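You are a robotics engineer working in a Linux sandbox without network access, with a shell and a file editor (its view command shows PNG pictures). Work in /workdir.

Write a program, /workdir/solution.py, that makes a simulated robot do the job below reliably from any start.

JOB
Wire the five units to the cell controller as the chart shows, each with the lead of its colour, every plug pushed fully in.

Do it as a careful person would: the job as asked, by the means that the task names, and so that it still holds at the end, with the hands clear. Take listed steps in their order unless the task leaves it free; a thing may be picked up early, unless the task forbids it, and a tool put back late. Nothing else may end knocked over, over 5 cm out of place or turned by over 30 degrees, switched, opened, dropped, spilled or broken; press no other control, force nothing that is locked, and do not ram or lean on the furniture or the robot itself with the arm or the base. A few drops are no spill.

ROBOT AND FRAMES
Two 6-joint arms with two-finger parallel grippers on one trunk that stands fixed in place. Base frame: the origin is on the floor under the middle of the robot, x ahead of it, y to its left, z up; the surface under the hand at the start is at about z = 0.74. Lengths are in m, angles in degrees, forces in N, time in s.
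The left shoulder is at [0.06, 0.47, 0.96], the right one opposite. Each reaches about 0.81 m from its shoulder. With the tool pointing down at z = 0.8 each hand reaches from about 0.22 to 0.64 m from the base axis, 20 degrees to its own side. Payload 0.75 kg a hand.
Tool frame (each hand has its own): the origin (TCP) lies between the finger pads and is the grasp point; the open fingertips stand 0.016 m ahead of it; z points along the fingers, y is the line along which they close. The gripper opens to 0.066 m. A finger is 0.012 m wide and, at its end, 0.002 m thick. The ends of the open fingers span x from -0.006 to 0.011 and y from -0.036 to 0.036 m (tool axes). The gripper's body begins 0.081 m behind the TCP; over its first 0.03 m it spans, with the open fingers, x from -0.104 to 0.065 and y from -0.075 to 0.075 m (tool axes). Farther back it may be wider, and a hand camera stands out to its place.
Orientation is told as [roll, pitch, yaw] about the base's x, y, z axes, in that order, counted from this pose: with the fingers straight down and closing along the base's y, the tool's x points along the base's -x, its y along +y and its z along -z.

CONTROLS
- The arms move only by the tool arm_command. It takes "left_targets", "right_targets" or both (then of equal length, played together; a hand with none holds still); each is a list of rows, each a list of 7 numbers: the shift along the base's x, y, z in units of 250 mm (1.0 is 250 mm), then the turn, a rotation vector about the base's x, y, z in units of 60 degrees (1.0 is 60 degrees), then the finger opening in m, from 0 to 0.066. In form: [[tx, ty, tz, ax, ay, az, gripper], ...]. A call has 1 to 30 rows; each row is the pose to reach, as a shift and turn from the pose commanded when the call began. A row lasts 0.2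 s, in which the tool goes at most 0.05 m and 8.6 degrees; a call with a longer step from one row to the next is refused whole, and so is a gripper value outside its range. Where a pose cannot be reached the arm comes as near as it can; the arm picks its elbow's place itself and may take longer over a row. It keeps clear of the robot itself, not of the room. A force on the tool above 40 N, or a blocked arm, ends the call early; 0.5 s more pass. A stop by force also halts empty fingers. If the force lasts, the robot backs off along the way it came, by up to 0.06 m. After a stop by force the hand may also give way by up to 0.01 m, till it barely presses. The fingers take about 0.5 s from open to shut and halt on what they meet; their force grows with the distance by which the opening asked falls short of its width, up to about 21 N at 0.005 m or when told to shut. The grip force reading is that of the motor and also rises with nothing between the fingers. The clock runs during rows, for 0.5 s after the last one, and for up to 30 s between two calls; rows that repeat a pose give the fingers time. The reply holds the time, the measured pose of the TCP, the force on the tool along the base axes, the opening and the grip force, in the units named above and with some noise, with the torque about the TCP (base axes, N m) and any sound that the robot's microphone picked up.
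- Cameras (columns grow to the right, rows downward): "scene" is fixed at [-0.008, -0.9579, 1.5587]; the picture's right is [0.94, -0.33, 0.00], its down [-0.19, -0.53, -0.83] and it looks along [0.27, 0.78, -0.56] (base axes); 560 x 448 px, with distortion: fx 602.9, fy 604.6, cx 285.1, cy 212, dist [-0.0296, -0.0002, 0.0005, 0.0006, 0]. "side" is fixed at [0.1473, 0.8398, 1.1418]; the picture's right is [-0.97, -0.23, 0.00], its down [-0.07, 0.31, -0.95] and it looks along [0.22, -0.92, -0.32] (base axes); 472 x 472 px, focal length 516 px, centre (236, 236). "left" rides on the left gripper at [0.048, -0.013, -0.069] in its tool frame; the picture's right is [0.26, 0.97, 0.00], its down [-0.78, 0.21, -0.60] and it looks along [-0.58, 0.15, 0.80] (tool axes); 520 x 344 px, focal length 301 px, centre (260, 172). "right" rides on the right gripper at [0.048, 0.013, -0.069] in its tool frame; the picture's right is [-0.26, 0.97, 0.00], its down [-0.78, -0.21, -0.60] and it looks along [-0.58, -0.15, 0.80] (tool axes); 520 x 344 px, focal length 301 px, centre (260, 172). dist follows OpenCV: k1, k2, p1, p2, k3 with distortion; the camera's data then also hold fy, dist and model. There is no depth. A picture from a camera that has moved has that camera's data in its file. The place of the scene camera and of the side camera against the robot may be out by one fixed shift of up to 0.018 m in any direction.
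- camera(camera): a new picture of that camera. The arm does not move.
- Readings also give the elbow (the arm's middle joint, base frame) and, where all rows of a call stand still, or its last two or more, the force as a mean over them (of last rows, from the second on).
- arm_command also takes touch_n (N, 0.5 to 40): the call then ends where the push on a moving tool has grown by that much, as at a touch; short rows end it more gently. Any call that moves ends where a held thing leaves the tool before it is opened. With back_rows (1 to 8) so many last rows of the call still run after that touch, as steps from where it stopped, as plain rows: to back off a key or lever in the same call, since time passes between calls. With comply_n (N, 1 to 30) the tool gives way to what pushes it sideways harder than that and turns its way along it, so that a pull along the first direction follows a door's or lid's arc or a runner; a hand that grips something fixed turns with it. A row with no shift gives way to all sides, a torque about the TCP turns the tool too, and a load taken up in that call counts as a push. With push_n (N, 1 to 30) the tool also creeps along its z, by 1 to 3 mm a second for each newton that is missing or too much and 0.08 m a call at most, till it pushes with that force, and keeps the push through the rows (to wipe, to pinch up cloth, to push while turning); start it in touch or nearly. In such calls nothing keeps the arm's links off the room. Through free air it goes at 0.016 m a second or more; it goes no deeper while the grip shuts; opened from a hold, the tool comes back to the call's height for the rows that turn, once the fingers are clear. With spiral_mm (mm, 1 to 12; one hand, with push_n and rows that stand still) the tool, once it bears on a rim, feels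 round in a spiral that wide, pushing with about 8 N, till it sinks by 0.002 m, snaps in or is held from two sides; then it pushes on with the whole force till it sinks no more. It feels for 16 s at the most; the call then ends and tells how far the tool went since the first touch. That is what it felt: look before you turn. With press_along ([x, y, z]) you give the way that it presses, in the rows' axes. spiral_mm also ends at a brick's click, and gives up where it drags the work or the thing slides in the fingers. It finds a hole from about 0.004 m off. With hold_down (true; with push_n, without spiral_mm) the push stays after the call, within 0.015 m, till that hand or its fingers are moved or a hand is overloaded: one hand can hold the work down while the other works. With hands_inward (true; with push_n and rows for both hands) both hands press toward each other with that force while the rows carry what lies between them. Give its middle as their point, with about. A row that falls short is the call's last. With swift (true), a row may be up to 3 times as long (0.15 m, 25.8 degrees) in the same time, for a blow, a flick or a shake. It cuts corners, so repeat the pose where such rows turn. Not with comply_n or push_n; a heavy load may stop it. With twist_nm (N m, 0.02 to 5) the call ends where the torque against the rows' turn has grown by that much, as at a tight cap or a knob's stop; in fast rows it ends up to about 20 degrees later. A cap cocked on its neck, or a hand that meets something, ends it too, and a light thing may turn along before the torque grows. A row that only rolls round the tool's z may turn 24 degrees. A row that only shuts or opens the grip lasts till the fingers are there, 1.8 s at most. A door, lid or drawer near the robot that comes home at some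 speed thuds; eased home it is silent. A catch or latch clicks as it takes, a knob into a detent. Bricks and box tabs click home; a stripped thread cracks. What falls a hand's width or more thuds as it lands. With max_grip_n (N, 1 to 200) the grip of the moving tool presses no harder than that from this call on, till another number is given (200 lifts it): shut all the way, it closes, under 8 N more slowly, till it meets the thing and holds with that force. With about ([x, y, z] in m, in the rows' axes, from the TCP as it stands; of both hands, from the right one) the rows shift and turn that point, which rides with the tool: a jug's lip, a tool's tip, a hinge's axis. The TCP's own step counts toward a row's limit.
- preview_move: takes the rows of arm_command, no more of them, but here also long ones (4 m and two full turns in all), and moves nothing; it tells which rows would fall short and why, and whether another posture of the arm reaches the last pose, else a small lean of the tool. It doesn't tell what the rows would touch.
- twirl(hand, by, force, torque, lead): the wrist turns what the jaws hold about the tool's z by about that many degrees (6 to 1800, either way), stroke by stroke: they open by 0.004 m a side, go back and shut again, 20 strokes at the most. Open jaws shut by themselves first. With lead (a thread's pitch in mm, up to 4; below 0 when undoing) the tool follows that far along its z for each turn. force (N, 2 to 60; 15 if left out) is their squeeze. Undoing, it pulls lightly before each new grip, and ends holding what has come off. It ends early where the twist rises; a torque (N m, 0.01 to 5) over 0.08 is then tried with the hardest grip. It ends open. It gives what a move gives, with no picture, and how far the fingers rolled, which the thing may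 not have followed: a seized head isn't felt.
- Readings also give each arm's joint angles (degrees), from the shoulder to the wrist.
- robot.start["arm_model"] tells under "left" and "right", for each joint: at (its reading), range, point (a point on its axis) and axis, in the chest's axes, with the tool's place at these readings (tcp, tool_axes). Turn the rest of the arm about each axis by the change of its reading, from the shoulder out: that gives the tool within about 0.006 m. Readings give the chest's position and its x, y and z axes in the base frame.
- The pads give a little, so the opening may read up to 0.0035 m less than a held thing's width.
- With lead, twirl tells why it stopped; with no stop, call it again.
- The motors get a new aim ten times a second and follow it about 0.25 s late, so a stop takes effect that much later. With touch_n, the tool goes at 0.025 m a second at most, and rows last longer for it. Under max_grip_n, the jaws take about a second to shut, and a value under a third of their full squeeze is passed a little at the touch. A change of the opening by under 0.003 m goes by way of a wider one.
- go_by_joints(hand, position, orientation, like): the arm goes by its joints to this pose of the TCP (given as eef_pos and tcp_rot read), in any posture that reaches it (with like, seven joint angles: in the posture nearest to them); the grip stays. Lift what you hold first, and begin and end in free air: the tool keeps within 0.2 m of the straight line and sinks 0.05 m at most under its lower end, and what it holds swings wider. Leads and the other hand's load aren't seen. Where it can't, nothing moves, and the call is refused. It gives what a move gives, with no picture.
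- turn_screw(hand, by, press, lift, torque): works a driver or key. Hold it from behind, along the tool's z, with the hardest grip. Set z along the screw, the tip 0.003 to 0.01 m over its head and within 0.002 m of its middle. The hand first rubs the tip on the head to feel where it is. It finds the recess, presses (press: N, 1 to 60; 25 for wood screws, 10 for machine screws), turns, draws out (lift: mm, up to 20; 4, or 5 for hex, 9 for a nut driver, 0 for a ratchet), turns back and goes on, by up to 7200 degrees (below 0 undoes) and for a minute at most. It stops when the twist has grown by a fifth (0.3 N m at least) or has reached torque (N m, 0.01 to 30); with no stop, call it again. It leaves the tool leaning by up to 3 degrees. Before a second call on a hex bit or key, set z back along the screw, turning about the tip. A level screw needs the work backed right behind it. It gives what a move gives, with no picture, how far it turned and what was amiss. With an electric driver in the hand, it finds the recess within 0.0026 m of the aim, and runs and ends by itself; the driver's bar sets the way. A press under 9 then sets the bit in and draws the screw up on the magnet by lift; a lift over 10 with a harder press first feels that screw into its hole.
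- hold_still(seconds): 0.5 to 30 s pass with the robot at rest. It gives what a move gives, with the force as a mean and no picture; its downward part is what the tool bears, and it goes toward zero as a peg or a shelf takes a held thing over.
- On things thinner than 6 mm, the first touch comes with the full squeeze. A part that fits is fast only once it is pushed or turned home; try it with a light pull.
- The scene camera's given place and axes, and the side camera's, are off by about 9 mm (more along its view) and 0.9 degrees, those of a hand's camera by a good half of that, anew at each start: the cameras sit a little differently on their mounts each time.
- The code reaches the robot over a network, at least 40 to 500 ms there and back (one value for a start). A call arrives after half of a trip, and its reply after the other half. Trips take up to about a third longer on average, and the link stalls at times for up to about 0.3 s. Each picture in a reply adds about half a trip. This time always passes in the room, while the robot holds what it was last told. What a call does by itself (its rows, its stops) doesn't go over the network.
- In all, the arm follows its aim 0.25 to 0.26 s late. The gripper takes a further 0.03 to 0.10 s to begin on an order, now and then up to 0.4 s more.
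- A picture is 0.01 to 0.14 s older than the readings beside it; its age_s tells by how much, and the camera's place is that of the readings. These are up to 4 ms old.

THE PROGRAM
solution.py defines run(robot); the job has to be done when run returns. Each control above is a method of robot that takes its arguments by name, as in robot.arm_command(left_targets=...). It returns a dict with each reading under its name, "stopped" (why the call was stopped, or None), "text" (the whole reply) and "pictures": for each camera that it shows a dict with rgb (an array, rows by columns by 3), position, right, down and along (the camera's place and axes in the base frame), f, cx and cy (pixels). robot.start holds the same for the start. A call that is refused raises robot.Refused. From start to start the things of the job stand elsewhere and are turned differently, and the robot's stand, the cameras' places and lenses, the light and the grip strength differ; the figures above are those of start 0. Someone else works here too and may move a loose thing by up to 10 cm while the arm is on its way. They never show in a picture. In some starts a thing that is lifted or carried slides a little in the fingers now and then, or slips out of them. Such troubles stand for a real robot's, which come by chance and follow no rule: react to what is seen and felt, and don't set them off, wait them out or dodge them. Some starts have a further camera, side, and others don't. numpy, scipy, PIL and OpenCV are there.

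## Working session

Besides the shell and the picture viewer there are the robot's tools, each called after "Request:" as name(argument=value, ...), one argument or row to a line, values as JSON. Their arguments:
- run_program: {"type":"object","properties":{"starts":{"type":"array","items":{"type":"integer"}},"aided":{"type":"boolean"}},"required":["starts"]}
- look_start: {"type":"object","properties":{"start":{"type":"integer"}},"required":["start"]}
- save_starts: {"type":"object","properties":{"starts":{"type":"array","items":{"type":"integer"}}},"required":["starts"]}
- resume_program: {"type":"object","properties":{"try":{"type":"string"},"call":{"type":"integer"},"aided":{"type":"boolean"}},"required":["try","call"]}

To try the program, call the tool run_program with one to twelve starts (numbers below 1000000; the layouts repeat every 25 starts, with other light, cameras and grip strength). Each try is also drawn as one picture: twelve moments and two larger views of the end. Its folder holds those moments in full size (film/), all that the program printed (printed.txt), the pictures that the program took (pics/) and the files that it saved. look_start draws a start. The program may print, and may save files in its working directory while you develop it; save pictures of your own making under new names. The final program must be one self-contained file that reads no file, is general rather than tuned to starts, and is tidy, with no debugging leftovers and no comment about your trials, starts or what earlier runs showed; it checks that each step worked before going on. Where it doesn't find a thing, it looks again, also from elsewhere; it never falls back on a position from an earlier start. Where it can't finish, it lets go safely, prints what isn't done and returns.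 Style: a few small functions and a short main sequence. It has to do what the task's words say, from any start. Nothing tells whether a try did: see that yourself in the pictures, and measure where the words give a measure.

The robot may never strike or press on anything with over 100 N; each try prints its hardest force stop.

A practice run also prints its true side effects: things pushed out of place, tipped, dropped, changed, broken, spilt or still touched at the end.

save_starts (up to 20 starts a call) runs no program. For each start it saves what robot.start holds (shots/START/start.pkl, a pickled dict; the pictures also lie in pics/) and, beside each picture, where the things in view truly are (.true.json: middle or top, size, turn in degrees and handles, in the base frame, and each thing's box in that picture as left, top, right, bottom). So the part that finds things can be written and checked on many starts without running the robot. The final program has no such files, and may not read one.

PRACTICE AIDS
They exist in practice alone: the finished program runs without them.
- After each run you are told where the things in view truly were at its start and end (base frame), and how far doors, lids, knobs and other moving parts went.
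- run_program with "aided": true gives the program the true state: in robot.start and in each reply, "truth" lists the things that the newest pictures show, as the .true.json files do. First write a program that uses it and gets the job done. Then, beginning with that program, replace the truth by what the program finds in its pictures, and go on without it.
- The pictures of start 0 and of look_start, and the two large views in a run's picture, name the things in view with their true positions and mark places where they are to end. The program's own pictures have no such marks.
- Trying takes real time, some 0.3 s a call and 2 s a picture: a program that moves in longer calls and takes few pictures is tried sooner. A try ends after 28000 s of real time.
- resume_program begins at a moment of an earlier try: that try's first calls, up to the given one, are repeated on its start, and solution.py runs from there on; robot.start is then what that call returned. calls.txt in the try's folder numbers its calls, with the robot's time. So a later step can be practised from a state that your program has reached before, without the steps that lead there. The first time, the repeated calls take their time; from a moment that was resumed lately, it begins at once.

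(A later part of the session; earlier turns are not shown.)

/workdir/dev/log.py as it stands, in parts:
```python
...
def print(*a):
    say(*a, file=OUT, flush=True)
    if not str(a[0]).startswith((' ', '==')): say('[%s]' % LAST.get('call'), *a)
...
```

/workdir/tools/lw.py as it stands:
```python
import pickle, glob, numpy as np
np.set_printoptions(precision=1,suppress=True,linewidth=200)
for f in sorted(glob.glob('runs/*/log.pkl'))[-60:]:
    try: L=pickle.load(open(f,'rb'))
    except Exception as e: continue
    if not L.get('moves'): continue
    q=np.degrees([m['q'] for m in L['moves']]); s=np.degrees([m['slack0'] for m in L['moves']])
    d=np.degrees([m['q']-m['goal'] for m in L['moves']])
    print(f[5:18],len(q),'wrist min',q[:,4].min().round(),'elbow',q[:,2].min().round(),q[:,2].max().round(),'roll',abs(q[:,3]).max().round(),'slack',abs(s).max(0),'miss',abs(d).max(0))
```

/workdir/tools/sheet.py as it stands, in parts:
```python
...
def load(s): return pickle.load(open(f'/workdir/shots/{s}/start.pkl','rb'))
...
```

Request:
run_program(
  starts=[409,434,412,413,414,415,416,417,418,419,420,421],
)

```text
start 409: the program ran to its end; ended at 860 s after 580 calls; force stops 0; side effects: none; picture: runs/036_start409/film.png
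truly, at the start (base frame, m): blue lead middle [0.293, 0.323, 0.743]; blue plug middle [0.397, 0.413, 0.747], turned -65.0 degrees; blue plug middle [0.426, 0.349, 0.747], turned -66.0 degrees; red lead middle [0.288, 0.249, 0.743]; red plug middle [0.423, 0.231, 0.747], turned -111.0 degrees; red plug middle [0.397, 0.166, 0.747], turned -112.0 degrees; black lead middle [0.276, 0.002, 0.744]; black plug middle [0.381, 0.09, 0.747], turned -66.0 degrees; black plug middle [0.409, 0.025, 0.748], turned -64.0 degrees; yellow lead middle [0.278, -0.025, 0.743]; yellow plug middle [0.42, -0.021, 0.747], turned -104.0 degrees; yellow plug middle [0.39, -0.087, 0.747], turned -98.0 degrees; green lead middle [0.284, -0.167, 0.743]; green plug middle [0.42, -0.176, 0.747], turned -109.0 degrees; green plug middle [0.397, -0.242, 0.747], turned -109.0 degrees; wiring chart middle [0.717, 0.11, 0.873], turned -96.0 degrees
truly, at the end (base frame, m): blue lead middle [0.365, 0.02, 0.758]; blue plug middle [0.481, 0.155, 0.782], turned -118.0 degrees; blue plug middle [0.48, -0.119, 0.782], turned -94.0 degrees; red lead middle [0.355, 0.311, 0.755]; red plug middle [0.48, 0.4, 0.781], turned -90.0 degrees; red plug middle [0.48, 0.205, 0.781], turned -90.0 degrees; black lead middle [0.376, -0.107, 0.759]; black plug middle [0.481, 0.055, 0.782], turned -90.0 degrees; black plug middle [0.481, -0.27, 0.781], turned -90.0 degrees; yellow lead middle [0.355, 0.193, 0.755]; yellow plug middle [0.48, 0.295, 0.781], turned -90.0 degrees; yellow plug middle [0.481, 0.105, 0.782], turned -90.0 degrees; green lead middle [0.353, -0.11, 0.754]; green plug middle [0.48, -0.045, 0.781], turned -90.0 degrees; green plug middle [0.48, -0.195, 0.781], turned -90.0 degrees
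truly, parts that move: brown mailer right inner wall turns from 90 (shut) to 0 (open) degrees: 0 at the start, 0 to 0 on the way, 0 at the end
[38] TWIST -2.0 16 ['blue', 'red'] 1
[579] CHECKED 0 [] {'SUPPLY': 9.3, '24 V': 9.6, 'OUT 3': 9.5, 'LAMP': 9.9, 'OUT 1': 10.0, 'IN 2': 9.9, 'STOP': 9.2, 'HORN': 10.0, 'IN 1': 9.9, 'DOOR': 10.0}
sim s 860 calls 580 real s 915 cpu 63

start 434: the program ran to its end; ended at 767 s after 563 calls; force stops 1, the hardest at 40 N; side effects: none; picture: runs/036_start434/film.png
truly, at the start (base frame, m): blue lead middle [0.293, 0.323, 0.743]; blue plug middle [0.397, 0.413, 0.747], turned -65.0 degrees; blue plug middle [0.426, 0.349, 0.747], turned -66.0 degrees; red lead middle [0.288, 0.249, 0.743]; red plug middle [0.423, 0.231, 0.747], turned -111.0 degrees; red plug middle [0.397, 0.166, 0.747], turned -112.0 degrees; black lead middle [0.276, 0.002, 0.744]; black plug middle [0.381, 0.09, 0.747], turned -66.0 degrees; black plug middle [0.409, 0.025, 0.748], turned -64.0 degrees; yellow lead middle [0.278, -0.025, 0.743]; yellow plug middle [0.42, -0.021, 0.747], turned -104.0 degrees; yellow plug middle [0.39, -0.087, 0.747], turned -98.0 degrees; green lead middle [0.284, -0.167, 0.743]; green plug middle [0.42, -0.176, 0.747], turned -109.0 degrees; green plug middle [0.397, -0.242, 0.747], turned -109.0 degrees; wiring chart middle [0.717, 0.11, 0.873], turned -96.0 degrees
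truly, at the end (base frame, m): blue lead middle [0.365, 0.02, 0.758]; blue plug middle [0.48, 0.155, 0.782], turned -121.0 degrees; blue plug middle [0.48, -0.119, 0.782], turned -94.0 degrees; red lead middle [0.355, 0.308, 0.756]; red plug middle [0.481, 0.4, 0.782], turned -90.0 degrees; red plug middle [0.48, 0.205, 0.782], turned -91.0 degrees; black lead middle [0.377, -0.109, 0.758]; black plug middle [0.481, 0.055, 0.782], turned -90.0 degrees; black plug middle [0.481, -0.27, 0.782], turned -89.0 degrees; yellow lead middle [0.355, 0.193, 0.756]; yellow plug middle [0.48, 0.295, 0.781], turned -90.0 degrees; yellow plug middle [0.48, 0.105, 0.781], turned -91.0 degrees; green lead middle [0.354, -0.11, 0.753]; green plug middle [0.48, -0.045, 0.781], turned -89.0 degrees; green plug middle [0.48, -0.195, 0.781], turned -90.0 degrees
truly, parts that move: brown mailer right inner wall turns from 90 (shut) to 0 (open) degrees: 0 at the start, 0 to 0 on the way, 0 at the end
[36] TWIST -2.0 15 ['blue', 'red'] 1
[550] STOP stopped in row 2 (left hand): the force on the tool passed its limit at 40 N (the readings are from after the stop); the commanded pose is now the measured one
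[562] CHECKED 0 [] {'SUPPLY': 9.8, '24 V': 10.0, 'OUT 3': 9.1, 'LAMP': 9.7, 'HORN': 10.0, 'OUT 1': 10.0, 'IN 2': 9.7, 'STOP': 9.2, 'IN 1': 10.0, 'DOOR': 9.8}
sim s 767 calls 563 real s 1062 cpu 63

start 412: the program ran to its end; ended at 931 s after 660 calls; force stops 0; side effects: none; picture: runs/036_start412/film.png
truly, at the start (base frame, m): blue lead middle [0.338, 0.42, 0.743]; blue plug middle [0.474, 0.421, 0.747], turned -105.0 degrees; blue plug middle [0.457, 0.353, 0.747], turned -105.0 degrees; red lead middle [0.304, 0.102, 0.743]; red plug middle [0.418, 0.176, 0.747], turned -72.0 degrees; red plug middle [0.44, 0.11, 0.747], turned -72.0 degrees; black lead middle [0.326, -0.015, 0.743]; black plug middle [0.447, 0.048, 0.747], turned -77.0 degrees; black plug middle [0.461, -0.019, 0.747], turned -81.0 degrees; yellow lead middle [0.305, -0.106, 0.743]; yellow plug middle [0.441, -0.118, 0.747], turned -107.0 degrees; yellow plug middle [0.418, -0.183, 0.747], turned -110.0 degrees; green lead middle [0.294, -0.26, 0.743]; green plug middle [0.427, -0.287, 0.747], turned -116.0 degrees; green plug middle [0.396, -0.35, 0.747], turned -116.0 degrees; wiring chart middle [0.739, 0.047, 0.873], turned -89.0 degrees
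truly, at the end (base frame, m): blue lead middle [0.365, -0.025, 0.757]; blue plug middle [0.481, 0.105, 0.782], turned -90.0 degrees; blue plug middle [0.48, -0.17, 0.781], turned -89.0 degrees; red lead middle [0.355, 0.253, 0.756]; red plug middle [0.481, 0.35, 0.781], turned -90.0 degrees; red plug middle [0.48, 0.155, 0.781], turned -90.0 degrees; black lead middle [0.376, -0.16, 0.759]; black plug middle [0.481, 0.005, 0.782], turned -90.0 degrees; black plug middle [0.481, -0.32, 0.781], turned -90.0 degrees; yellow lead middle [0.357, 0.151, 0.755]; yellow plug middle [0.48, 0.245, 0.781], turned -90.0 degrees; yellow plug middle [0.48, 0.055, 0.781], turned -91.0 degrees; green lead middle [0.353, -0.163, 0.753]; green plug middle [0.48, -0.095, 0.781], turned -90.0 degrees; green plug middle [0.48, -0.245, 0.781], turned -89.0 degrees
truly, parts that move: brown mailer right inner wall turns from 90 (shut) to 0 (open) degrees: 0 at the start, 0 to 0 on the way, 0 at the end
[38] TWIST 2.0 17 ['black', 'yellow'] 1
[349] A step failed: the black plug could not be gripped
[367] A step failed: the black plug could not be gripped
[386] A step failed: the black plug could not be gripped
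[401] A step failed: the black plug had to be moved by its lead
[659] CHECKED 0 [] {'SUPPLY': 9.6, '24 V': 9.8, 'OUT 3': 9.1, 'LAMP': 9.4, 'OUT 1': 10.0, 'IN 2': 9.9, 'STOP': 9.0, 'HORN': 10.0, 'IN 1': 10.0, 'DOOR': 9.3}
sim s 931 calls 660 real s 992 cpu 70

start 413: the program ran to its end; ended at 809 s after 599 calls; force stops 0; side effects: none; picture: runs/036_start413/film.png
truly, at the start (base frame, m): blue lead middle [0.356, 0.252, 0.743]; blue plug middle [0.46, 0.339, 0.747], turned -65.0 degrees; blue plug middle [0.491, 0.276, 0.747], turned -64.0 degrees; red lead middle [0.313, 0.218, 0.743]; red plug middle [0.448, 0.203, 0.748], turned -109.0 degrees; red plug middle [0.423, 0.138, 0.747], turned -111.0 degrees; black lead middle [0.373, 0.0, 0.743]; black plug middle [0.476, 0.018, 0.747], turned -62.0 degrees; black plug middle [0.509, -0.044, 0.747], turned -62.0 degrees; yellow lead middle [0.285, -0.056, 0.743]; yellow plug middle [0.419, -0.081, 0.747], turned -115.0 degrees; yellow plug middle [0.389, -0.144, 0.747], turned -115.0 degrees; green lead middle [0.343, -0.348, 0.743]; green plug middle [0.437, -0.249, 0.747], turned -58.0 degrees; green plug middle [0.474, -0.309, 0.747], turned -58.0 degrees
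truly, at the end (base frame, m): blue lead middle [0.414, -0.029, 0.758]; blue plug middle [0.53, 0.105, 0.781], turned -90.0 degrees; blue plug middle [0.53, -0.17, 0.781], turned -89.0 degrees; red lead middle [0.405, 0.245, 0.755]; red plug middle [0.53, 0.35, 0.781], turned -90.0 degrees; red plug middle [0.53, 0.155, 0.781], turned -90.0 degrees; black lead middle [0.428, -0.15, 0.761]; black plug middle [0.53, 0.004, 0.782], turned -87.0 degrees; black plug middle [0.531, -0.32, 0.782], turned -89.0 degrees; yellow lead middle [0.405, 0.143, 0.756]; yellow plug middle [0.53, 0.245, 0.781], turned -90.0 degrees; yellow plug middle [0.531, 0.055, 0.782], turned -90.0 degrees; green lead middle [0.403, -0.163, 0.754]; green plug middle [0.53, -0.095, 0.781], turned -91.0 degrees; green plug middle [0.53, -0.245, 0.781], turned -89.0 degrees
truly, parts that move: brown mailer right inner wall turns from 90 (shut) to 0 (open) degrees: 0 at the start, 0 to 0 on the way, 0 at the end
[32] TWIST 2.0 14 ['blue', 'red'] 1
[564] CHECKED 0 [] {'24 V': 9.3, 'SUPPLY': 9.4, 'IN 2': 10.0, 'STOP': 8.6, 'OUT 3': 8.6, 'LAMP': 9.3, 'OUT 1': 9.5, 'HORN': 10.0, 'IN 1': 9.4, 'DOOR': 9.4}
[598] CHECKED 0 [] {'24 V': 9.3, 'SUPPLY': 9.3, 'IN 2': 10.0, 'STOP': 8.7, 'OUT 3': 8.9, 'LAMP': 9.4, 'OUT 1': 9.5, 'HORN': 10.0, 'IN 1': 9.5, 'DOOR': 9.2}
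sim s 809 calls 599 real s 901 cpu 63

start 414: the program ran to its end; ended at 962 s after 551 calls; force stops 0; side effects: none; picture: runs/036_start414/film.png
truly, at the start (base frame, m): blue lead middle [0.335, 0.186, 0.743]; blue plug middle [0.433, 0.28, 0.747], turned -61.0 degrees; blue plug middle [0.467, 0.219, 0.747], turned -61.0 degrees; red lead middle [0.269, -0.022, 0.742]; red plug middle [0.367, 0.073, 0.747], turned -60.0 degrees; red plug middle [0.401, 0.012, 0.747], turned -60.0 degrees; black lead middle [0.325, -0.16, 0.743]; black plug middle [0.423, -0.066, 0.747], turned -61.0 degrees; black plug middle [0.457, -0.128, 0.747], turned -61.0 degrees; yellow lead middle [0.363, -0.245, 0.744]; yellow plug middle [0.491, -0.196, 0.747], turned -85.0 degrees; yellow plug middle [0.496, -0.265, 0.747], turned -85.0 degrees; green lead middle [0.351, -0.412, 0.743]; green plug middle [0.479, -0.365, 0.747], turned -85.0 degrees; green plug middle [0.485, -0.435, 0.747], turned -85.0 degrees
truly, at the end (base frame, m): blue lead middle [0.414, -0.131, 0.757]; blue plug middle [0.531, 0.005, 0.781], turned -90.0 degrees; blue plug middle [0.53, -0.27, 0.781], turned -89.0 degrees; red lead middle [0.405, 0.159, 0.756]; red plug middle [0.531, 0.25, 0.782], turned -90.0 degrees; red plug middle [0.53, 0.055, 0.782], turned -91.0 degrees; black lead middle [0.426, -0.256, 0.759]; black plug middle [0.531, -0.095, 0.782], turned -90.0 degrees; black plug middle [0.53, -0.42, 0.781], turned -90.0 degrees; yellow lead middle [0.405, 0.041, 0.755]; yellow plug middle [0.53, 0.145, 0.781], turned -90.0 degrees; yellow plug middle [0.53, -0.045, 0.781], turned -90.0 degrees; green lead middle [0.403, -0.263, 0.754]; green plug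 middle [0.53, -0.195, 0.781], turned -90.0 degrees; green plug middle [0.53, -0.345, 0.781], turned -90.0 degrees
[550] CHECKED 0 [] {'SUPPLY': 10.0, '24 V': 10.0, 'OUT 1': 10.0, 'IN 2': 10.0, 'STOP': 9.2, 'OUT 3': 9.4, 'LAMP': 9.6, 'HORN': 10.0, 'IN 1': 10.0, 'DOOR': 9.6}
sim s 962 calls 551 real s 995 cpu 59

start 415: the program ran to its end; ended at 974 s after 648 calls; force stops 0; side effects: none; picture: runs/036_start415/film.png
truly, at the start (base frame, m): blue lead middle [0.335, 0.169, 0.743]; blue plug middle [0.467, 0.2, 0.747], turned -92.0 degrees; blue plug middle [0.465, 0.13, 0.747], turned -92.0 degrees; red lead middle [0.305, 0.055, 0.743]; red plug middle [0.437, 0.093, 0.747], turned -88.0 degrees; red plug middle [0.438, 0.023, 0.747], turned -91.0 degrees; black lead middle [0.306, -0.02, 0.743]; black plug middle [0.442, -0.015, 0.747], turned -103.0 degrees; black plug middle [0.426, -0.083, 0.747], turned -104.0 degrees; yellow lead middle [0.322, -0.236, 0.743]; yellow plug middle [0.456, -0.208, 0.747], turned -94.0 degrees; yellow plug middle [0.45, -0.277, 0.747], turned -99.0 degrees; green lead middle [0.298, -0.293, 0.744]; green plug middle [0.427, -0.332, 0.747], turned -121.0 degrees; green plug middle [0.393, -0.393, 0.747], turned -121.0 degrees; wiring chart middle [0.709, -0.045, 0.873], turned -78.0 degrees
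truly, at the end (base frame, m): blue lead middle [0.365, -0.187, 0.757]; blue plug middle [0.48, -0.045, 0.781], turned -90.0 degrees; blue plug middle [0.48, -0.32, 0.781], turned -90.0 degrees; red lead middle [0.356, 0.093, 0.756]; red plug middle [0.48, 0.2, 0.781], turned -90.0 degrees; red plug middle [0.481, 0.005, 0.781], turned -90.0 degrees; black lead middle [0.376, -0.307, 0.76]; black plug middle [0.481, -0.145, 0.782], turned -90.0 degrees; black plug middle [0.48, -0.47, 0.781], turned -90.0 degrees; yellow lead middle [0.355, 0.003, 0.755]; yellow plug middle [0.48, 0.095, 0.781], turned -90.0 degrees; yellow plug middle [0.48, -0.095, 0.781], turned -89.0 degrees; green lead middle [0.353, -0.328, 0.754]; green plug middle [0.48, -0.245, 0.781], turned -90.0 degrees; green plug middle [0.48, -0.395, 0.781], turned -90.0 degrees
truly, parts that move: brown mailer right inner wall turns from 90 (shut) to 0 (open) degrees: 0 at the start, 0 to 0 on the way, 0 at the end
[32] TWIST -2.0 14 ['red', 'black'] 1
[647] CHECKED 0 [] {'24 V': 9.9, 'SUPPLY': 10.0, 'STOP': 9.2, 'LAMP': 9.4, 'OUT 3': 9.0, 'OUT 1': 10.0, 'IN 2': 9.3, 'HORN': 10.0, 'DOOR': 9.6, 'IN 1': 9.6}
sim s 974 calls 648 real s 1032 cpu 67

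start 416: the program ran to its end; ended at 794 s after 578 calls; force stops 0; side effects: none; picture: runs/036_start416/film.png
truly, at the start (base frame, m): blue lead middle [0.284, 0.276, 0.743]; blue plug middle [0.419, 0.299, 0.747], turned -95.0 degrees; blue plug middle [0.412, 0.229, 0.747], turned -95.0 degrees; red lead middle [0.344, 0.149, 0.743]; red plug middle [0.481, 0.169, 0.747], turned -96.0 degrees; red plug middle [0.469, 0.1, 0.747], turned -100.0 degrees; black lead middle [0.312, 0.043, 0.744]; black plug middle [0.449, 0.026, 0.747], turned -108.0 degrees; black plug middle [0.42, -0.037, 0.747], turned -115.0 degrees; yellow lead middle [0.351, -0.12, 0.743]; yellow plug middle [0.487, -0.112, 0.747], turned -101.0 degrees; yellow plug middle [0.473, -0.18, 0.747], turned -101.0 degrees; green lead middle [0.317, -0.258, 0.743]; green plug middle [0.451, -0.231, 0.747], turned -94.0 degrees; green plug middle [0.446, -0.301, 0.747], turned -94.0 degrees
truly, at the end (base frame, m): blue lead middle [0.414, -0.079, 0.757]; blue plug middle [0.531, 0.055, 0.782], turned -91.0 degrees; blue plug middle [0.53, -0.22, 0.781], turned -90.0 degrees; red lead middle [0.405, 0.196, 0.756]; red plug middle [0.531, 0.3, 0.781], turned -90.0 degrees; red plug middle [0.531, 0.105, 0.782], turned -90.0 degrees; black lead middle [0.425, -0.207, 0.759]; black plug middle [0.53, -0.045, 0.782], turned -89.0 degrees; black plug middle [0.531, -0.37, 0.782], turned -90.0 degrees; yellow lead middle [0.405, 0.105, 0.756]; yellow plug middle [0.531, 0.195, 0.782], turned -91.0 degrees; yellow plug middle [0.53, 0.005, 0.781], turned -92.0 degrees; green lead middle [0.403, -0.234, 0.754]; green plug middle [0.53, -0.145, 0.781], turned -89.0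 degrees; green plug middle [0.53, -0.295, 0.781], turned -89.0 degrees
truly, parts that move: brown mailer right inner wall turns from 90 (shut) to 0 (open) degrees: 0 at the start, 0 to 0 on the way, 0 at the end
[533] CHECKED 0 [] {'24 V': 10.0, 'SUPPLY': 10.0, 'STOP': 9.1, 'LAMP': 9.3, 'OUT 3': 8.8, 'OUT 1': 8.7, 'IN 2': 9.4, 'HORN': 10.0, 'IN 1': 9.9, 'DOOR': 9.3}
[555] CHECKED 0 [] {'24 V': 9.9, 'SUPPLY': 10.0, 'STOP': 8.7, 'LAMP': 9.4, 'OUT 3': 9.0, 'OUT 1': 9.9, 'IN 2': 9.3, 'HORN': 10.0, 'IN 1': 9.7, 'DOOR': 9.5}
[577] CHECKED 0 [] {'24 V': 10.0, 'SUPPLY': 10.0, 'STOP': 8.7, 'LAMP': 9.6, 'OUT 3': 8.9, 'OUT 1': 10.0, 'IN 2': 9.3, 'HORN': 10.0, 'IN 1': 9.9, 'DOOR': 9.7}
sim s 794 calls 578 real s 830 cpu 62

start 417: the program ran to its end; ended at 807 s after 603 calls; force stops 0; side effects: none; picture: runs/036_start417/film.png
truly, at the start (base frame, m): blue lead middle [0.358, 0.41, 0.743]; blue plug middle [0.484, 0.459, 0.747], turned -82.0 degrees; blue plug middle [0.493, 0.389, 0.747], turned -85.0 degrees; red lead middle [0.353, 0.329, 0.743]; red plug middle [0.487, 0.296, 0.747], turned -118.0 degrees; red plug middle [0.452, 0.236, 0.747], turned -119.0 degrees; black lead middle [0.377, 0.047, 0.743]; black plug middle [0.499, 0.11, 0.747], turned -78.0 degrees; black plug middle [0.513, 0.041, 0.747], turned -78.0 degrees; yellow lead middle [0.32, 0.014, 0.743]; yellow plug middle [0.455, -0.006, 0.747], turned -107.0 degrees; yellow plug middle [0.427, -0.069, 0.747], turned -115.0 degrees; green lead middle [0.345, -0.112, 0.743]; green plug middle [0.472, -0.16, 0.747], turned -125.0 degrees; green plug middle [0.431, -0.217, 0.747], turned -126.0 degrees
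truly, at the end (base frame, m): blue lead middle [0.415, 0.023, 0.758]; blue plug middle [0.531, 0.155, 0.781], turned -116.0 degrees; blue plug middle [0.53, -0.12, 0.781], turned -89.0 degrees; red lead middle [0.405, 0.298, 0.756]; red plug middle [0.531, 0.4, 0.782], turned -90.0 degrees; red plug middle [0.53, 0.205, 0.782], turned -91.0 degrees; black lead middle [0.425, -0.107, 0.76]; black plug middle [0.531, 0.055, 0.782], turned -90.0 degrees; black plug middle [0.531, -0.27, 0.781], turned -90.0 degrees; yellow lead middle [0.405, 0.193, 0.756]; yellow plug middle [0.53, 0.295, 0.781], turned -90.0 degrees; yellow plug middle [0.531, 0.105, 0.781], turned -90.0 degrees; green lead middle [0.403, -0.128, 0.754]; green plug middle [0.53, -0.045, 0.781], turned -89.0 degrees; green plug middle [0.53, -0.195, 0.781], turned -89.0 degrees
truly, parts that move: brown mailer right inner wall turns from 90 (shut) to 0 (open) degrees: 0 at the start, 0 to 0 on the way, 0 at the end
[32] TWIST 2.0 14 ['blue', 'red'] 1
[580] CHECKED 0 [] {'24 V': 9.8, 'SUPPLY': 9.8, 'LAMP': 9.8, 'OUT 3': 9.0, 'OUT 1': 9.8, 'IN 2': 9.6, 'STOP': 8.7, 'HORN': 10.0, 'IN 1': 9.8, 'DOOR': 10.0}
[602] CHECKED 0 [] {'24 V': 10.0, 'SUPPLY': 9.7, 'LAMP': 10.0, 'OUT 3': 9.1, 'OUT 1': 10.0, 'IN 2': 9.8, 'STOP': 8.6, 'HORN': 10.0, 'IN 1': 10.0, 'DOOR': 10.0}
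sim s 807 calls 603 real s 884 cpu 59

start 418: the program ran to its end; ended at 904 s after 669 calls; force stops 0; side effects: none; picture: runs/036_start418/film.png
truly, at the start (base frame, m): blue lead middle [0.331, 0.255, 0.743]; blue plug middle [0.439, 0.338, 0.747], turned -70.0 degrees; blue plug middle [0.465, 0.272, 0.747], turned -64.0 degrees; red lead middle [0.33, 0.203, 0.743]; red plug middle [0.465, 0.182, 0.747], turned -114.0 degrees; red plug middle [0.436, 0.118, 0.747], turned -114.0 degrees; black lead middle [0.335, -0.034, 0.743]; black plug middle [0.436, 0.057, 0.747], turned -63.0 degrees; black plug middle [0.468, -0.006, 0.747], turned -61.0 degrees; yellow lead middle [0.272, -0.106, 0.743]; yellow plug middle [0.39, -0.038, 0.747], turned -75.0 degrees; yellow plug middle [0.409, -0.105, 0.747], turned -75.0 degrees; green lead middle [0.311, -0.368, 0.743]; green plug middle [0.422, -0.288, 0.747], turned -69.0 degrees; green plug middle [0.447, -0.354, 0.747], turned -69.0 degrees; wiring chart middle [0.711, 0.155, 0.873], turned -101.0 degrees
truly, at the end (base frame, m): blue lead middle [0.365, -0.027, 0.758]; blue plug middle [0.481, 0.105, 0.781], turned -90.0 degrees; blue plug middle [0.48, -0.17, 0.781], turned -89.0 degrees; red lead middle [0.355, 0.254, 0.756]; red plug middle [0.48, 0.35, 0.781], turned -91.0 degrees; red plug middle [0.48, 0.155, 0.781], turned -91.0 degrees; black lead middle [0.376, -0.156, 0.759]; black plug middle [0.481, 0.005, 0.782], turned -90.0 degrees; black plug middle [0.481, -0.32, 0.782], turned -90.0 degrees; yellow lead middle [0.355, 0.158, 0.759]; yellow plug middle [0.481, 0.245, 0.782], turned -90.0 degrees; yellow plug middle [0.48, 0.055, 0.781], turned -91.0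 degrees; green lead middle [0.353, -0.167, 0.754]; green plug middle [0.48, -0.095, 0.781], turned -89.0 degrees; green plug middle [0.48, -0.245, 0.781], turned -90.0 degrees
[38] TWIST -2.0 16 ['blue', 'red'] 1
[42] TWIST -1.0 18 ['black', 'yellow'] 1
[601] A step failed: the blue plug could not be gripped
[647] CHECKED 0 [] {'SUPPLY': 9.6, '24 V': 9.7, 'STOP': 8.7, 'OUT 3': 9.1, 'LAMP': 10.0, 'OUT 1': 9.8, 'IN 2': 9.6, 'HORN': 10.0, 'IN 1': 9.8, 'DOOR': 9.7}
[668] CHECKED 0 [] {'SUPPLY': 9.5, '24 V': 9.5, 'STOP': 9.1, 'OUT 3': 9.1, 'LAMP': 9.9, 'OUT 1': 9.9, 'IN 2': 9.3, 'HORN': 10.0, 'IN 1': 9.6, 'DOOR': 9.5}
sim s 904 calls 669 real s 1030 cpu 66

start 419: the program ran to its end; ended at 891 s after 612 calls; force stops 0; side effects: none; picture: runs/036_start419/film.png
truly, at the start (base frame, m): blue lead middle [0.335, 0.27, 0.743]; blue plug middle [0.469, 0.295, 0.747], turned -94.0 degrees; blue plug middle [0.464, 0.225, 0.747], turned -94.0 degrees; red lead middle [0.346, 0.136, 0.743]; red plug middle [0.478, 0.173, 0.747], turned -89.0 degrees; red plug middle [0.479, 0.103, 0.747], turned -89.0 degrees; black lead middle [0.376, -0.139, 0.743]; black plug middle [0.46, -0.032, 0.748], turned -54.0 degrees; black plug middle [0.503, -0.088, 0.747], turned -53.0 degrees; yellow lead middle [0.348, -0.102, 0.743]; yellow plug middle [0.474, -0.156, 0.747], turned -127.0 degrees; yellow plug middle [0.43, -0.21, 0.747], turned -131.0 degrees; green lead middle [0.272, -0.377, 0.743]; green plug middle [0.383, -0.298, 0.747], turned -69.0 degrees; green plug middle [0.408, -0.363, 0.747], turned -69.0 degrees
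truly, at the end (base frame, m): blue lead middle [0.415, -0.077, 0.757]; blue plug middle [0.531, 0.055, 0.782], turned -90.0 degrees; blue plug middle [0.53, -0.22, 0.781], turned -89.0 degrees; red lead middle [0.405, 0.196, 0.756]; red plug middle [0.53, 0.3, 0.781], turned -90.0 degrees; red plug middle [0.53, 0.105, 0.781], turned -90.0 degrees; black lead middle [0.433, -0.206, 0.773]; black plug middle [0.53, -0.045, 0.781], turned 91.0 degrees; black plug middle [0.531, -0.37, 0.781], turned 90.0 degrees; yellow lead middle [0.406, 0.11, 0.756]; yellow plug middle [0.53, 0.195, 0.781], turned -91.0 degrees; yellow plug middle [0.531, 0.005, 0.781], turned -90.0 degrees; green lead middle [0.403, -0.213, 0.754]; green plug middle [0.53, -0.145, 0.781], turned -90.0 degrees; green plug middle [0.53, -0.295, 0.781], turned -89.0 degrees
truly, parts that move: brown mailer right inner wall turns from 90 (shut) to 0 (open) degrees: 0 at the start, 0 to 0 on the way, 0 at the end
[36] TWIST 2.0 16 ['black', 'yellow'] 1
[611] CHECKED 0 [] {'24 V': 9.8, 'SUPPLY': 9.8, 'STOP': 8.8, 'OUT 3': 9.4, 'LAMP': 9.4, 'OUT 1': 9.4, 'IN 2': 9.4, 'HORN': 10.0, 'IN 1': 9.7, 'DOOR': 9.0}
sim s 891 calls 612 real s 978 cpu 68

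start 420: the program ran to its end; ended at 717 s after 541 calls; force stops 0; side effects: none; picture: runs/036_start420/film.png
truly, at the start (base frame, m): blue lead middle [0.362, 0.303, 0.743]; blue plug middle [0.499, 0.296, 0.747], turned -107.0 degrees; blue plug middle [0.476, 0.231, 0.747], turned -112.0 degrees; red lead middle [0.392, 0.189, 0.744]; red plug middle [0.522, 0.157, 0.747], turned -117.0 degrees; red plug middle [0.492, 0.094, 0.747], turned -116.0 degrees; black lead middle [0.325, 0.014, 0.743]; black plug middle [0.46, -0.009, 0.747], turned -115.0 degrees; black plug middle [0.43, -0.073, 0.747], turned -115.0 degrees; yellow lead middle [0.374, -0.133, 0.744]; yellow plug middle [0.51, -0.134, 0.747], turned -106.0 degrees; yellow plug middle [0.491, -0.201, 0.747], turned -105.0 degrees; green lead middle [0.364, -0.215, 0.743]; green plug middle [0.493, -0.257, 0.747], turned -123.0 degrees; green plug middle [0.455, -0.316, 0.747], turned -123.0 degrees
truly, at the end (base frame, m): blue lead middle [0.415, -0.075, 0.757]; blue plug middle [0.53, 0.055, 0.781], turned -91.0 degrees; blue plug middle [0.53, -0.22, 0.781], turned -90.0 degrees; red lead middle [0.405, 0.2, 0.757]; red plug middle [0.531, 0.3, 0.782], turned -90.0 degrees; red plug middle [0.53, 0.105, 0.781], turned -91.0 degrees; black lead middle [0.426, -0.207, 0.76]; black plug middle [0.531, -0.045, 0.782], turned -92.0 degrees; black plug middle [0.531, -0.37, 0.781], turned -90.0 degrees; yellow lead middle [0.405, 0.105, 0.756]; yellow plug middle [0.53, 0.195, 0.782], turned -90.0 degrees; yellow plug middle [0.53, 0.005, 0.781], turned -92.0 degrees; green lead middle [0.403, -0.228, 0.754]; green plug middle [0.53, -0.145, 0.781], turned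 -90.0 degrees; green plug middle [0.531, -0.295, 0.781], turned -90.0 degrees
truly, parts that move: brown mailer right inner wall turns from 90 (shut) to 0 (open) degrees: 0 at the start, 0 to 0 on the way, 0 at the end
[540] CHECKED 0 [] {'24 V': 9.9, 'SUPPLY': 10.0, 'STOP': 10.0, 'LAMP': 10.0, 'OUT 3': 9.6, 'OUT 1': 9.5, 'IN 2': 9.7, 'HORN': 10.0, 'IN 1': 9.8, 'DOOR': 9.4}
sim s 717 calls 541 real s 814 cpu 60

start 421: the program ran to its end; ended at 909 s after 609 calls; force stops 0; side effects: none; picture: runs/036_start421/film.png
truly, at the start (base frame, m): blue lead middle [0.344, 0.194, 0.743]; blue plug middle [0.443, 0.288, 0.747], turned -61.0 degrees; blue plug middle [0.476, 0.226, 0.747], turned -61.0 degrees; red lead middle [0.27, 0.022, 0.743]; red plug middle [0.396, 0.059, 0.747], turned -89.0 degrees; red plug middle [0.407, -0.008, 0.747], turned -93.0 degrees; black lead middle [0.366, -0.001, 0.743]; black plug middle [0.502, 0.013, 0.747], turned -99.0 degrees; black plug middle [0.49, -0.056, 0.747], turned -98.0 degrees; yellow lead middle [0.339, -0.199, 0.743]; yellow plug middle [0.459, -0.133, 0.747], turned -76.0 degrees; yellow plug middle [0.476, -0.201, 0.747], turned -76.0 degrees; green lead middle [0.264, -0.234, 0.743]; green plug middle [0.387, -0.291, 0.748], turned -128.0 degrees; green plug middle [0.344, -0.345, 0.747], turned -128.0 degrees
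truly, at the end (base frame, m): blue lead middle [0.415, -0.075, 0.757]; blue plug middle [0.53, 0.055, 0.781], turned -90.0 degrees; blue plug middle [0.53, -0.22, 0.781], turned -90.0 degrees; red lead middle [0.432, 0.189, 0.758]; red plug middle [0.53, 0.105, 0.781], turned -90.0 degrees; red plug middle [0.53, 0.3, 0.782], turned -90.0 degrees; black lead middle [0.426, -0.205, 0.759]; black plug middle [0.53, -0.044, 0.782], turned -92.0 degrees; black plug middle [0.531, -0.37, 0.782], turned -90.0 degrees; yellow lead middle [0.405, 0.108, 0.756]; yellow plug middle [0.53, 0.195, 0.782], turned -90.0 degrees; yellow plug middle [0.53, 0.006, 0.782], turned -94.0 degrees; green lead middle [0.404, -0.211, 0.754]; green plug middle [0.531, -0.145, 0.781], turned -90.0 degrees; green plug middle [0.53, -0.295, 0.781], turned -88.0 degrees
truly, parts that move: brown mailer right inner wall turns from 90 (shut) to 0 (open) degrees: 0 at the start, 0 to 0 on the way, 0 at the end
[34] TWIST 1.0 15 ['red', 'black'] 1
[608] CHECKED 0 [] {'SUPPLY': 10.0, '24 V': 9.4, 'STOP': 9.2, 'OUT 3': 9.9, 'LAMP': 9.5, 'OUT 1': 9.0, 'IN 2': 9.5, 'HORN': 10.0, 'IN 1': 9.2, 'DOOR': 9.9}
sim s 908 calls 609 real s 958 cpu 65
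```

```bash
cd /workdir && ls runs/036_start409/film && cat > tools/ends.py <<'E'
import sys, glob, cv2, numpy as np
ims=[]
for d in sorted(glob.glob('runs/%s_start*'%sys.argv[1])):
    f=sorted(glob.glob(d+'/film/*.png'))
    a=cv2.imread(d+'/film.png')
    im=np.hstack([a[0:200,20:300],a[400:600,980:1260]])
    cv2.putText(im,d[-3:],(2,195),0,0.6,(0,255,255),2); ims.append(im)
while len(ims)%3: ims.append(ims[0]*0)
cv2.imwrite('view/a.png',np.vstack([np.hstack(ims[i:i+3]) for i in range(0,len(ims),3)]))
E
python tools/ends.py 036; grep -n -A8 "STOP stopped" runs/036_start434/log.txt | cut -c1-170; grep -c SHORT runs/036*/log.txt | tr '\n' ' '; sed -i 's/\[-60:\]/[-12:]/' tools/lw.py; python tools/lw.py
```

```text
00_0s.png
01_35s.png
02_64s.png
03_104s.png
04_155s.png
05_216s.png
06_269s.png
07_377s.png
08_521s.png
09_683s.png
10_763s.png
11_860s.png
839:STOP stopped in row 2 (left hand): the force on the tool passed its limit at 40 N (the readings are from after the stop); the commanded pose is now the measured one
840-     move l STOPPED 12.0 [-1.5 -0.1  0.3  0.3  0.2  0.1] q [ 39. -35.  35.  93.] F [ 1.1 -2.3  1.4]
841-     move l  0 [ 0.  -0.   0.   0.  -0.1  0. ] q [ 39. -36.  35.  93.] F [ 0.8 -2.3 -0.1]
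842-     grip 0.026  w 25.6
843-     move l   [ 0.7  1.6 -7.3  0.8  0.3 -0.2] q [ 54. -41.  32. 100.] F [ 12.6 -25.1  -8.1]
844-== check_sockets t=749 call 553
845-     move l   [-2.  -8.7  2.3 -1.6  1.2 -1.2] q [ 94. -30.  85.  67.] F [ 4.9 -9.2 -2.2]
846- look 151 l call 555 seen 0 corr [ 0.7  1.2 -0.4  0.2  0.2 -0.2] w 65.9
847-   seated red [-14.2 320.2  41.8  13.2   0.7   1.1] tip [  9.8 320.7  41.6] 0.91 d [-0.2  0.2  0.   3.2  0.8  1.1]
runs/036_start409/log.txt:0 runs/036_start412/log.txt:0 runs/036_start413/log.txt:0 runs/036_start414/log.txt:0 runs/036_start415/log.txt:0 runs/036_start416/log.txt:0 runs/036_start417/log.txt:0 runs/036_start418/log.txt:0 runs/036_start419/log.txt:0 runs/036_start420/log.txt:0 runs/036_start421/log.txt:0 runs/036_start434/log.txt:0 036_start409/ 327 wrist min 15.0 elbow 35.0 135.0 roll 52.0 slack [1.1 1.3 2.2 4.1 1.3 4.7] miss [0.8 1.4 2.  4.2 1.6 4.5]
036_start412/ 370 wrist min 17.0 elbow 44.0 134.0 roll 56.0 slack [0.7 1.  3.7 2.5 2.  2.7] miss [0.8 1.  2.7 3.2 2.  3.1]
036_start413/ 340 wrist min 15.0 elbow 40.0 136.0 roll 67.0 slack [0.7 1.3 3.9 3.9 1.7 4.4] miss [0.8 1.2 4.1 3.2 2.  3.4]
036_start414/ 323 wrist min 18.0 elbow 62.0 123.0 roll 40.0 slack [1.  1.3 3.5 3.2 1.9 3.7] miss [1.  2.3 3.6 2.8 1.9 3.1]
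036_start415/ 368 wrist min 16.0 elbow 58.0 135.0 roll 57.0 slack [0.8 1.5 2.9 2.3 1.6 2.6] miss [1.1 1.6 2.9 2.9 2.1 3.8]
036_start416/ 328 wrist min 23.0 elbow 48.0 136.0 roll 46.0 slack [0.6 1.9 3.1 2.6 2.2 2.8] miss [0.7 1.4 3.1 2.7 2.  3.1]
036_start417/ 345 wrist min 19.0 elbow 45.0 128.0 roll 70.0 slack [0.9 1.1 2.8 2.3 1.6 2.8] miss [1.1 1.5 2.9 2.1 2.2 2.4]
036_start418/ 383 wrist min 16.0 elbow 44.0 130.0 roll 49.0 slack [0.6 1.3 2.8 3.9 1.7 4.5] miss [0.7 1.3 2.4 4.  1.9 4.2]
036_start419/ 345 wrist min 13.0 elbow 47.0 135.0 roll 49.0 slack [0.7 1.  2.7 4.9 1.7 5.6] miss [0.8 2.  2.6 3.1 1.8 3.3]
036_start420/ 306 wrist min 17.0 elbow 56.0 123.0 roll 62.0 slack [0.7 1.1 2.8 3.8 1.8 4.1] miss [0.6 1.6 3.1 3.  1.9 3.7]
036_start421/ 348 wrist min 17.0 elbow 48.0 134.0 roll 55.0 slack [0.9 1.1 3.  5.  2.  5.9] miss [0.7 1.3 3.6 3.2 2.4 3.9]
036_start434/ 318 wrist min 15.0 elbow 39.0 136.0 roll 77.0 slack [0.7 1.6 3.6 4.  1.7 4. ] miss [0.7 1.5 3.7 3.1 2.  3.7]
```

View /workdir/view/a.png

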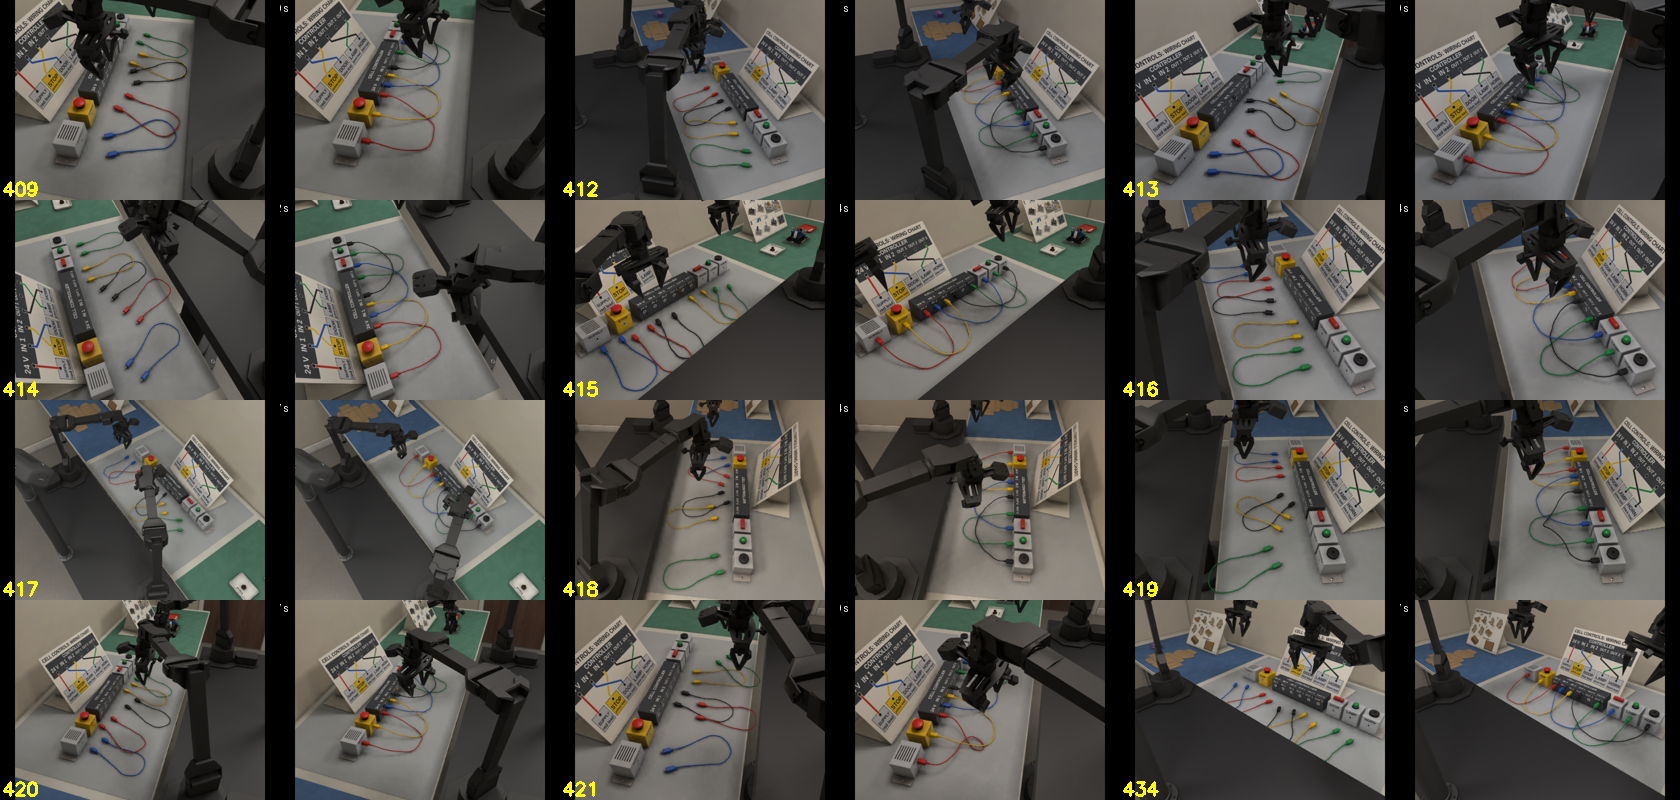

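```bash
cd /workdir && grep -h -A4 "STOP stopped" runs/03[12]*/log.txt | grep "move" | cut -c1-150; echo; grep -h -B1 -A1 "grip 0.026" runs/036_start409/log.txt | grep -A1 grip | grep move | cut -c1-150 | tail -12; python - <<'E'
import cv2,glob,numpy as np
fs=sorted(glob.glob('runs/036_start419/pics/*.png'))[-4:]
ims=[cv2.imread(f) for f in fs]
cv2.imwrite('view/a.png',cv2.resize(np.vstack([np.hstack(ims[:2]),np.hstack(ims[2:])]),None,fx=1.4,fy=1.4))
import pickle
np.set_printoptions(precision=1,suppress=True,linewidth=200)
L=pickle.load(open('runs/036_start434/log.pkl','rb'))
M=[m for m in L['moves'] if m['arm']=='left']
print(np.degrees([m['slack0'][2] for m in M]))
E
```

```text
     move l STOPPED 9 [-7.4 -0.7 -2.7  0.4  1.1 -0.1] q [ 57. -22.  24.  68.] F [-0.5 -0.5 -0.4]
     move l  0 [-0.4 -8.9 11.2 -0.2 -0.2 -0.7] q [ 55. -20.  26.  66.] F [-16.7  18.1   0.6]
     move l   [ 7.6 -6.3 10.4 -0.2 -0.5 -0.2] q [ 64. -24.  24.  71.] F [ 14.3 -19.3  -5.4]
     move r STOPPED 9 [-2.8  0.4  0.7 -0.2  0.7 -0.2] q [ 60. -16.  42.  56.] F [1.1 1.7 3. ]
     move r  0 [-0.3 -0.   0.7 -0.2  1.   0.2] q [ 59. -15.  44.  55.] F [-17.2 -18.8  -8.6]
     move r STOPPED 12 [-2.3  0.2 -0.6 -0.4 -0.1 -0.1] q [ 81. -33.  37.  62.] F [0.1 3.7 6.7]
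     move r  0 [-0.1  0.1  0.4 -0.6  0.5 -0.5] q [ 80. -32.  39.  61.] F [-18.1 -15.5  -1.7]
     move r   [ 6.8  5.1  7.1 -0.4 -0.8 -0. ] q [ 82. -34.  41.  63.] F [12.2 11.5 -5.3]
     move l STOPPED 14.813601154658123 [-2.6  0.3 -0.5 -0.   0.2  0. ] q [ 59. -14.  36.  56.] F [ 0.7 -0.9  1.9]
     move l  0 [-0.2 -0.2  0.4  0.5  0.5  0.4] q [ 58. -14.  37.  56.] F [-22.3  24.1  -3.4]
     move l   [ 5.5 -4.3  5.7  0.1 -0.1  0.2] q [ 63. -15.  38.  58.] F [ 17.  -18.6  -5.1]
     move l STOPPED 9.17632638945526 [2.  3.3 1.9 0.2 0.2 0.8] q [ 60. -25.  32.  65.] F [-8.6  8.8  3. ]
     move l  0 [-0.2 -0.3  0.4  0.2  0.5  0.3] q [ 59. -25.  34.  65.] F [-19.   19.8  -3.2]
     move l   [ 5.8 -4.   2.8 -0.3 -0.4 -0.3] q [ 67. -26.  33.  67.] F [ 14.4 -17.2  -5.5]
     move l STOPPED 15.0 [-6.6 -0.9 -4.8  0.5  0.9 -0. ] q [ 89. -38.  29.  73.] F [ 1.3 -2.3 -0.4]
     move l  0 [ 0.  -0.1  1.6  0.3  0.2  0.1] q [ 89. -38.  30.  72.] F [-16.3  11.8   0.4]
     move l   [ 7.  -2.1  4.5  0.1 -0.5 -0.2] q [ 93. -38.  31.  72.] F [ 11.7 -10.1  -7.5]
     move r STOPPED 8.672314506637782 [-2.1 -0.2  1.1 -0.3  0.5  0.1] q [ 66. -31.  36.  69.] F [-5.7 -6.   2.3]
     move r  0 [-0.1  0.1  0.5 -0.2  1.  -0.6] q [ 65. -29.  38.  68.] F [-21.8 -22.8  -2.5]
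     move r   [ 7.2  5.8  5.1  0.6 -0.1 -0.1] q [ 69. -29.  38.  69.] F [15.5 16.  -6. ]
     move l STOPPED 11.653586532226374 [-3.2 -0.4  0.8 -0.   0.3  0. ] q [ 63. -19.  43.  58.] F [-4.6  3.3  2.4]
     move l  0 [-0.1 -0.3  0.4  0.3  0.3  0.5] q [ 62. -19.  44.  58.] F [-13.2  12.8  -3.7]
     move l   [ 4.1 -5.   5.  -0.2 -0.9 -0. ] q [ 67. -21.  45.  60.] F [ 15.  -14.3  -6.3]

     move l   [ 0.3  0.9 -2.  -0.1  0.2  0.2] q [115. -39.  46. 121.] F [ 4.  -4.9 -8.9]
     move l   [ 0.7 -0.7 -2.2 -0.2  0.3  0.3] q [100. -41.  55. 121.] F [-0.8  1.7 -8.3]
     move r   [-0.1  1.3 -1.5 -0.1 -0.1  0.4] q [ 72. -34.  49.  73.] F [12.2 17.2 -5.6]
     move r   [ 0.1  2.7  0.2  0.3 -0.1 -0.3] q [106. -40.  30.  75.] F [11.9  9.3 -5.6]
     move l   [ 0.6 -0.8 -3.2 -0.   0.1 -0.2] q [ 74. -28.  53.  85.] F [  8.3 -17.6  -6.9]
     move l   [ 0.5 -1.  -1.6  0.2  0.2 -0. ] q [ 70. -26.  54.  68.] F [ 14.1 -15.7  -6.3]
     move l   [ 1.3 -2.4 -0.6  0.1  0.2 -0.6] q [ 84. -30.  45.  69.] F [ 12.3 -13.7  -7.2]
     move l   [ 2.6 -2.6  3.  -0.2 -0.6 -0.1] q [114. -24.  28.  50.] F [11.5 -6.5 -8.1]
     move r   [ 3.   2.6  4.2  0.4 -0.5  0.3] q [111. -44.  34.  68.] F [ 9.6  7.7 -7. ]
     move l   [-0.8  0.2 -1.2  0.3  0.2 -0.1] q [ 81. -17.  52.  75.] F [  8.9 -15.4  -6.8]
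     move l   [ 1.5 -0.6 -1.1 -0.3  0.1 -0.4] q [ 97. -33.  37.  70.] F [11.6 -9.9 -7. ]
     move l   [ 2.3  1.1 -4.7  0.4 -0.2 -0.2] q [ 51. -29.  33.  89.] F [ 13.9 -25.8  -8.1]
[ 0.  -0.4 -0.6 -0.4 -0.2 -0.2 -0.3 -0.1 -0.1 -0.1  0.2  0.2  0.2  0.2 -0.9 -1.4 -1.3 -1.2 -1.2 -1.  -0.9 -0.9 -0.9 -0.9 -0.7 -0.6  0.3 -0.7 -1.2 -1.1 -1.  -0.8 -1.6 -1.5 -1.5 -1.5 -1.  -0.7  0.1
 -1.2 -1.5 -1.5 -1.5 -0.8 -0.8 -0.8 -0.8 -0.8 -0.7 -0.7 -0.5 -0.7 -1.1 -1.1 -1.2 -0.8 -0.7 -0.8 -0.8 -0.8 -0.4 -0.4 -0.3 -0.9 -1.3 -1.3 -1.3 -1.1 -0.8 -1.  -1.2 -1.2 -0.5 -0.5 -0.8 -1.1 -1.2 -1.3
 -1.  -1.2 -1.2 -1.2 -1.2 -1.6 -1.6 -1.6 -1.6 -1.6 -1.6 -1.6 -0.6 -0.6 -1.  -1.4 -1.4 -1.4 -1.1 -1.1 -1.2 -1.5 -1.4 -1.3 -1.3 -1.3 -1.3 -1.3 -1.3 -1.  -0.6  0.  -2.  -1.5 -1.7 -2.  -1.7 -0.  -0.5
 -0.7 -0.7 -0.7 -0.5 -0.5  0.1 -2.3 -2.1 -2.  -2.  -1.9 -0.7 -0.8 -0.9 -0.9 -0.7 -0.5  0.1  0.1 -0.4 -0.   0.  -0.   0.4 -1.2 -1.4 -1.5 -2.  -1.5 -1.5 -1.2 -1.5 -1.6 -1.7 -1.6 -1.6 -1.6 -1.6 -1.6
 -1.6 -1.2 -0.6 -0.4 -0.4 -0.4 -0.3 -0.  -1.2 -1.3 -1.2 -1.3 -1.4 -1.4 -1.4 -1.4 -1.4 -1.4 -1.1 -0.5 -0.3 -0.8 -0.8 -0.9 -0.6 -1.1 -1.2 -1.1 -1.1 -1.2 -1.2 -1.2 -1.2 -1.2 -1.2 -0.4 -0.4  0.3 -0.6
 -1.  -0.9 -0.9 -0.7 -0.4 -1.6 -1.3 -1.1 -1.1 -1.  -0.2  0.  -0.7 -0.7 -0.7 -0.2 -1.  -1.3 -1.4 -1.5 -1.5 -1.5 -1.5 -1.5 -1.5 -1.5 -0.9 -0.6 -1.  -1.3 -1.3 -1.2 -0.8 -1.  -1.2 -1.5 -1.5 -1.9 -1.9
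 -1.9 -1.9 -1.9 -1.9 -1.4 -0.5 -0.6 -0.6]
```

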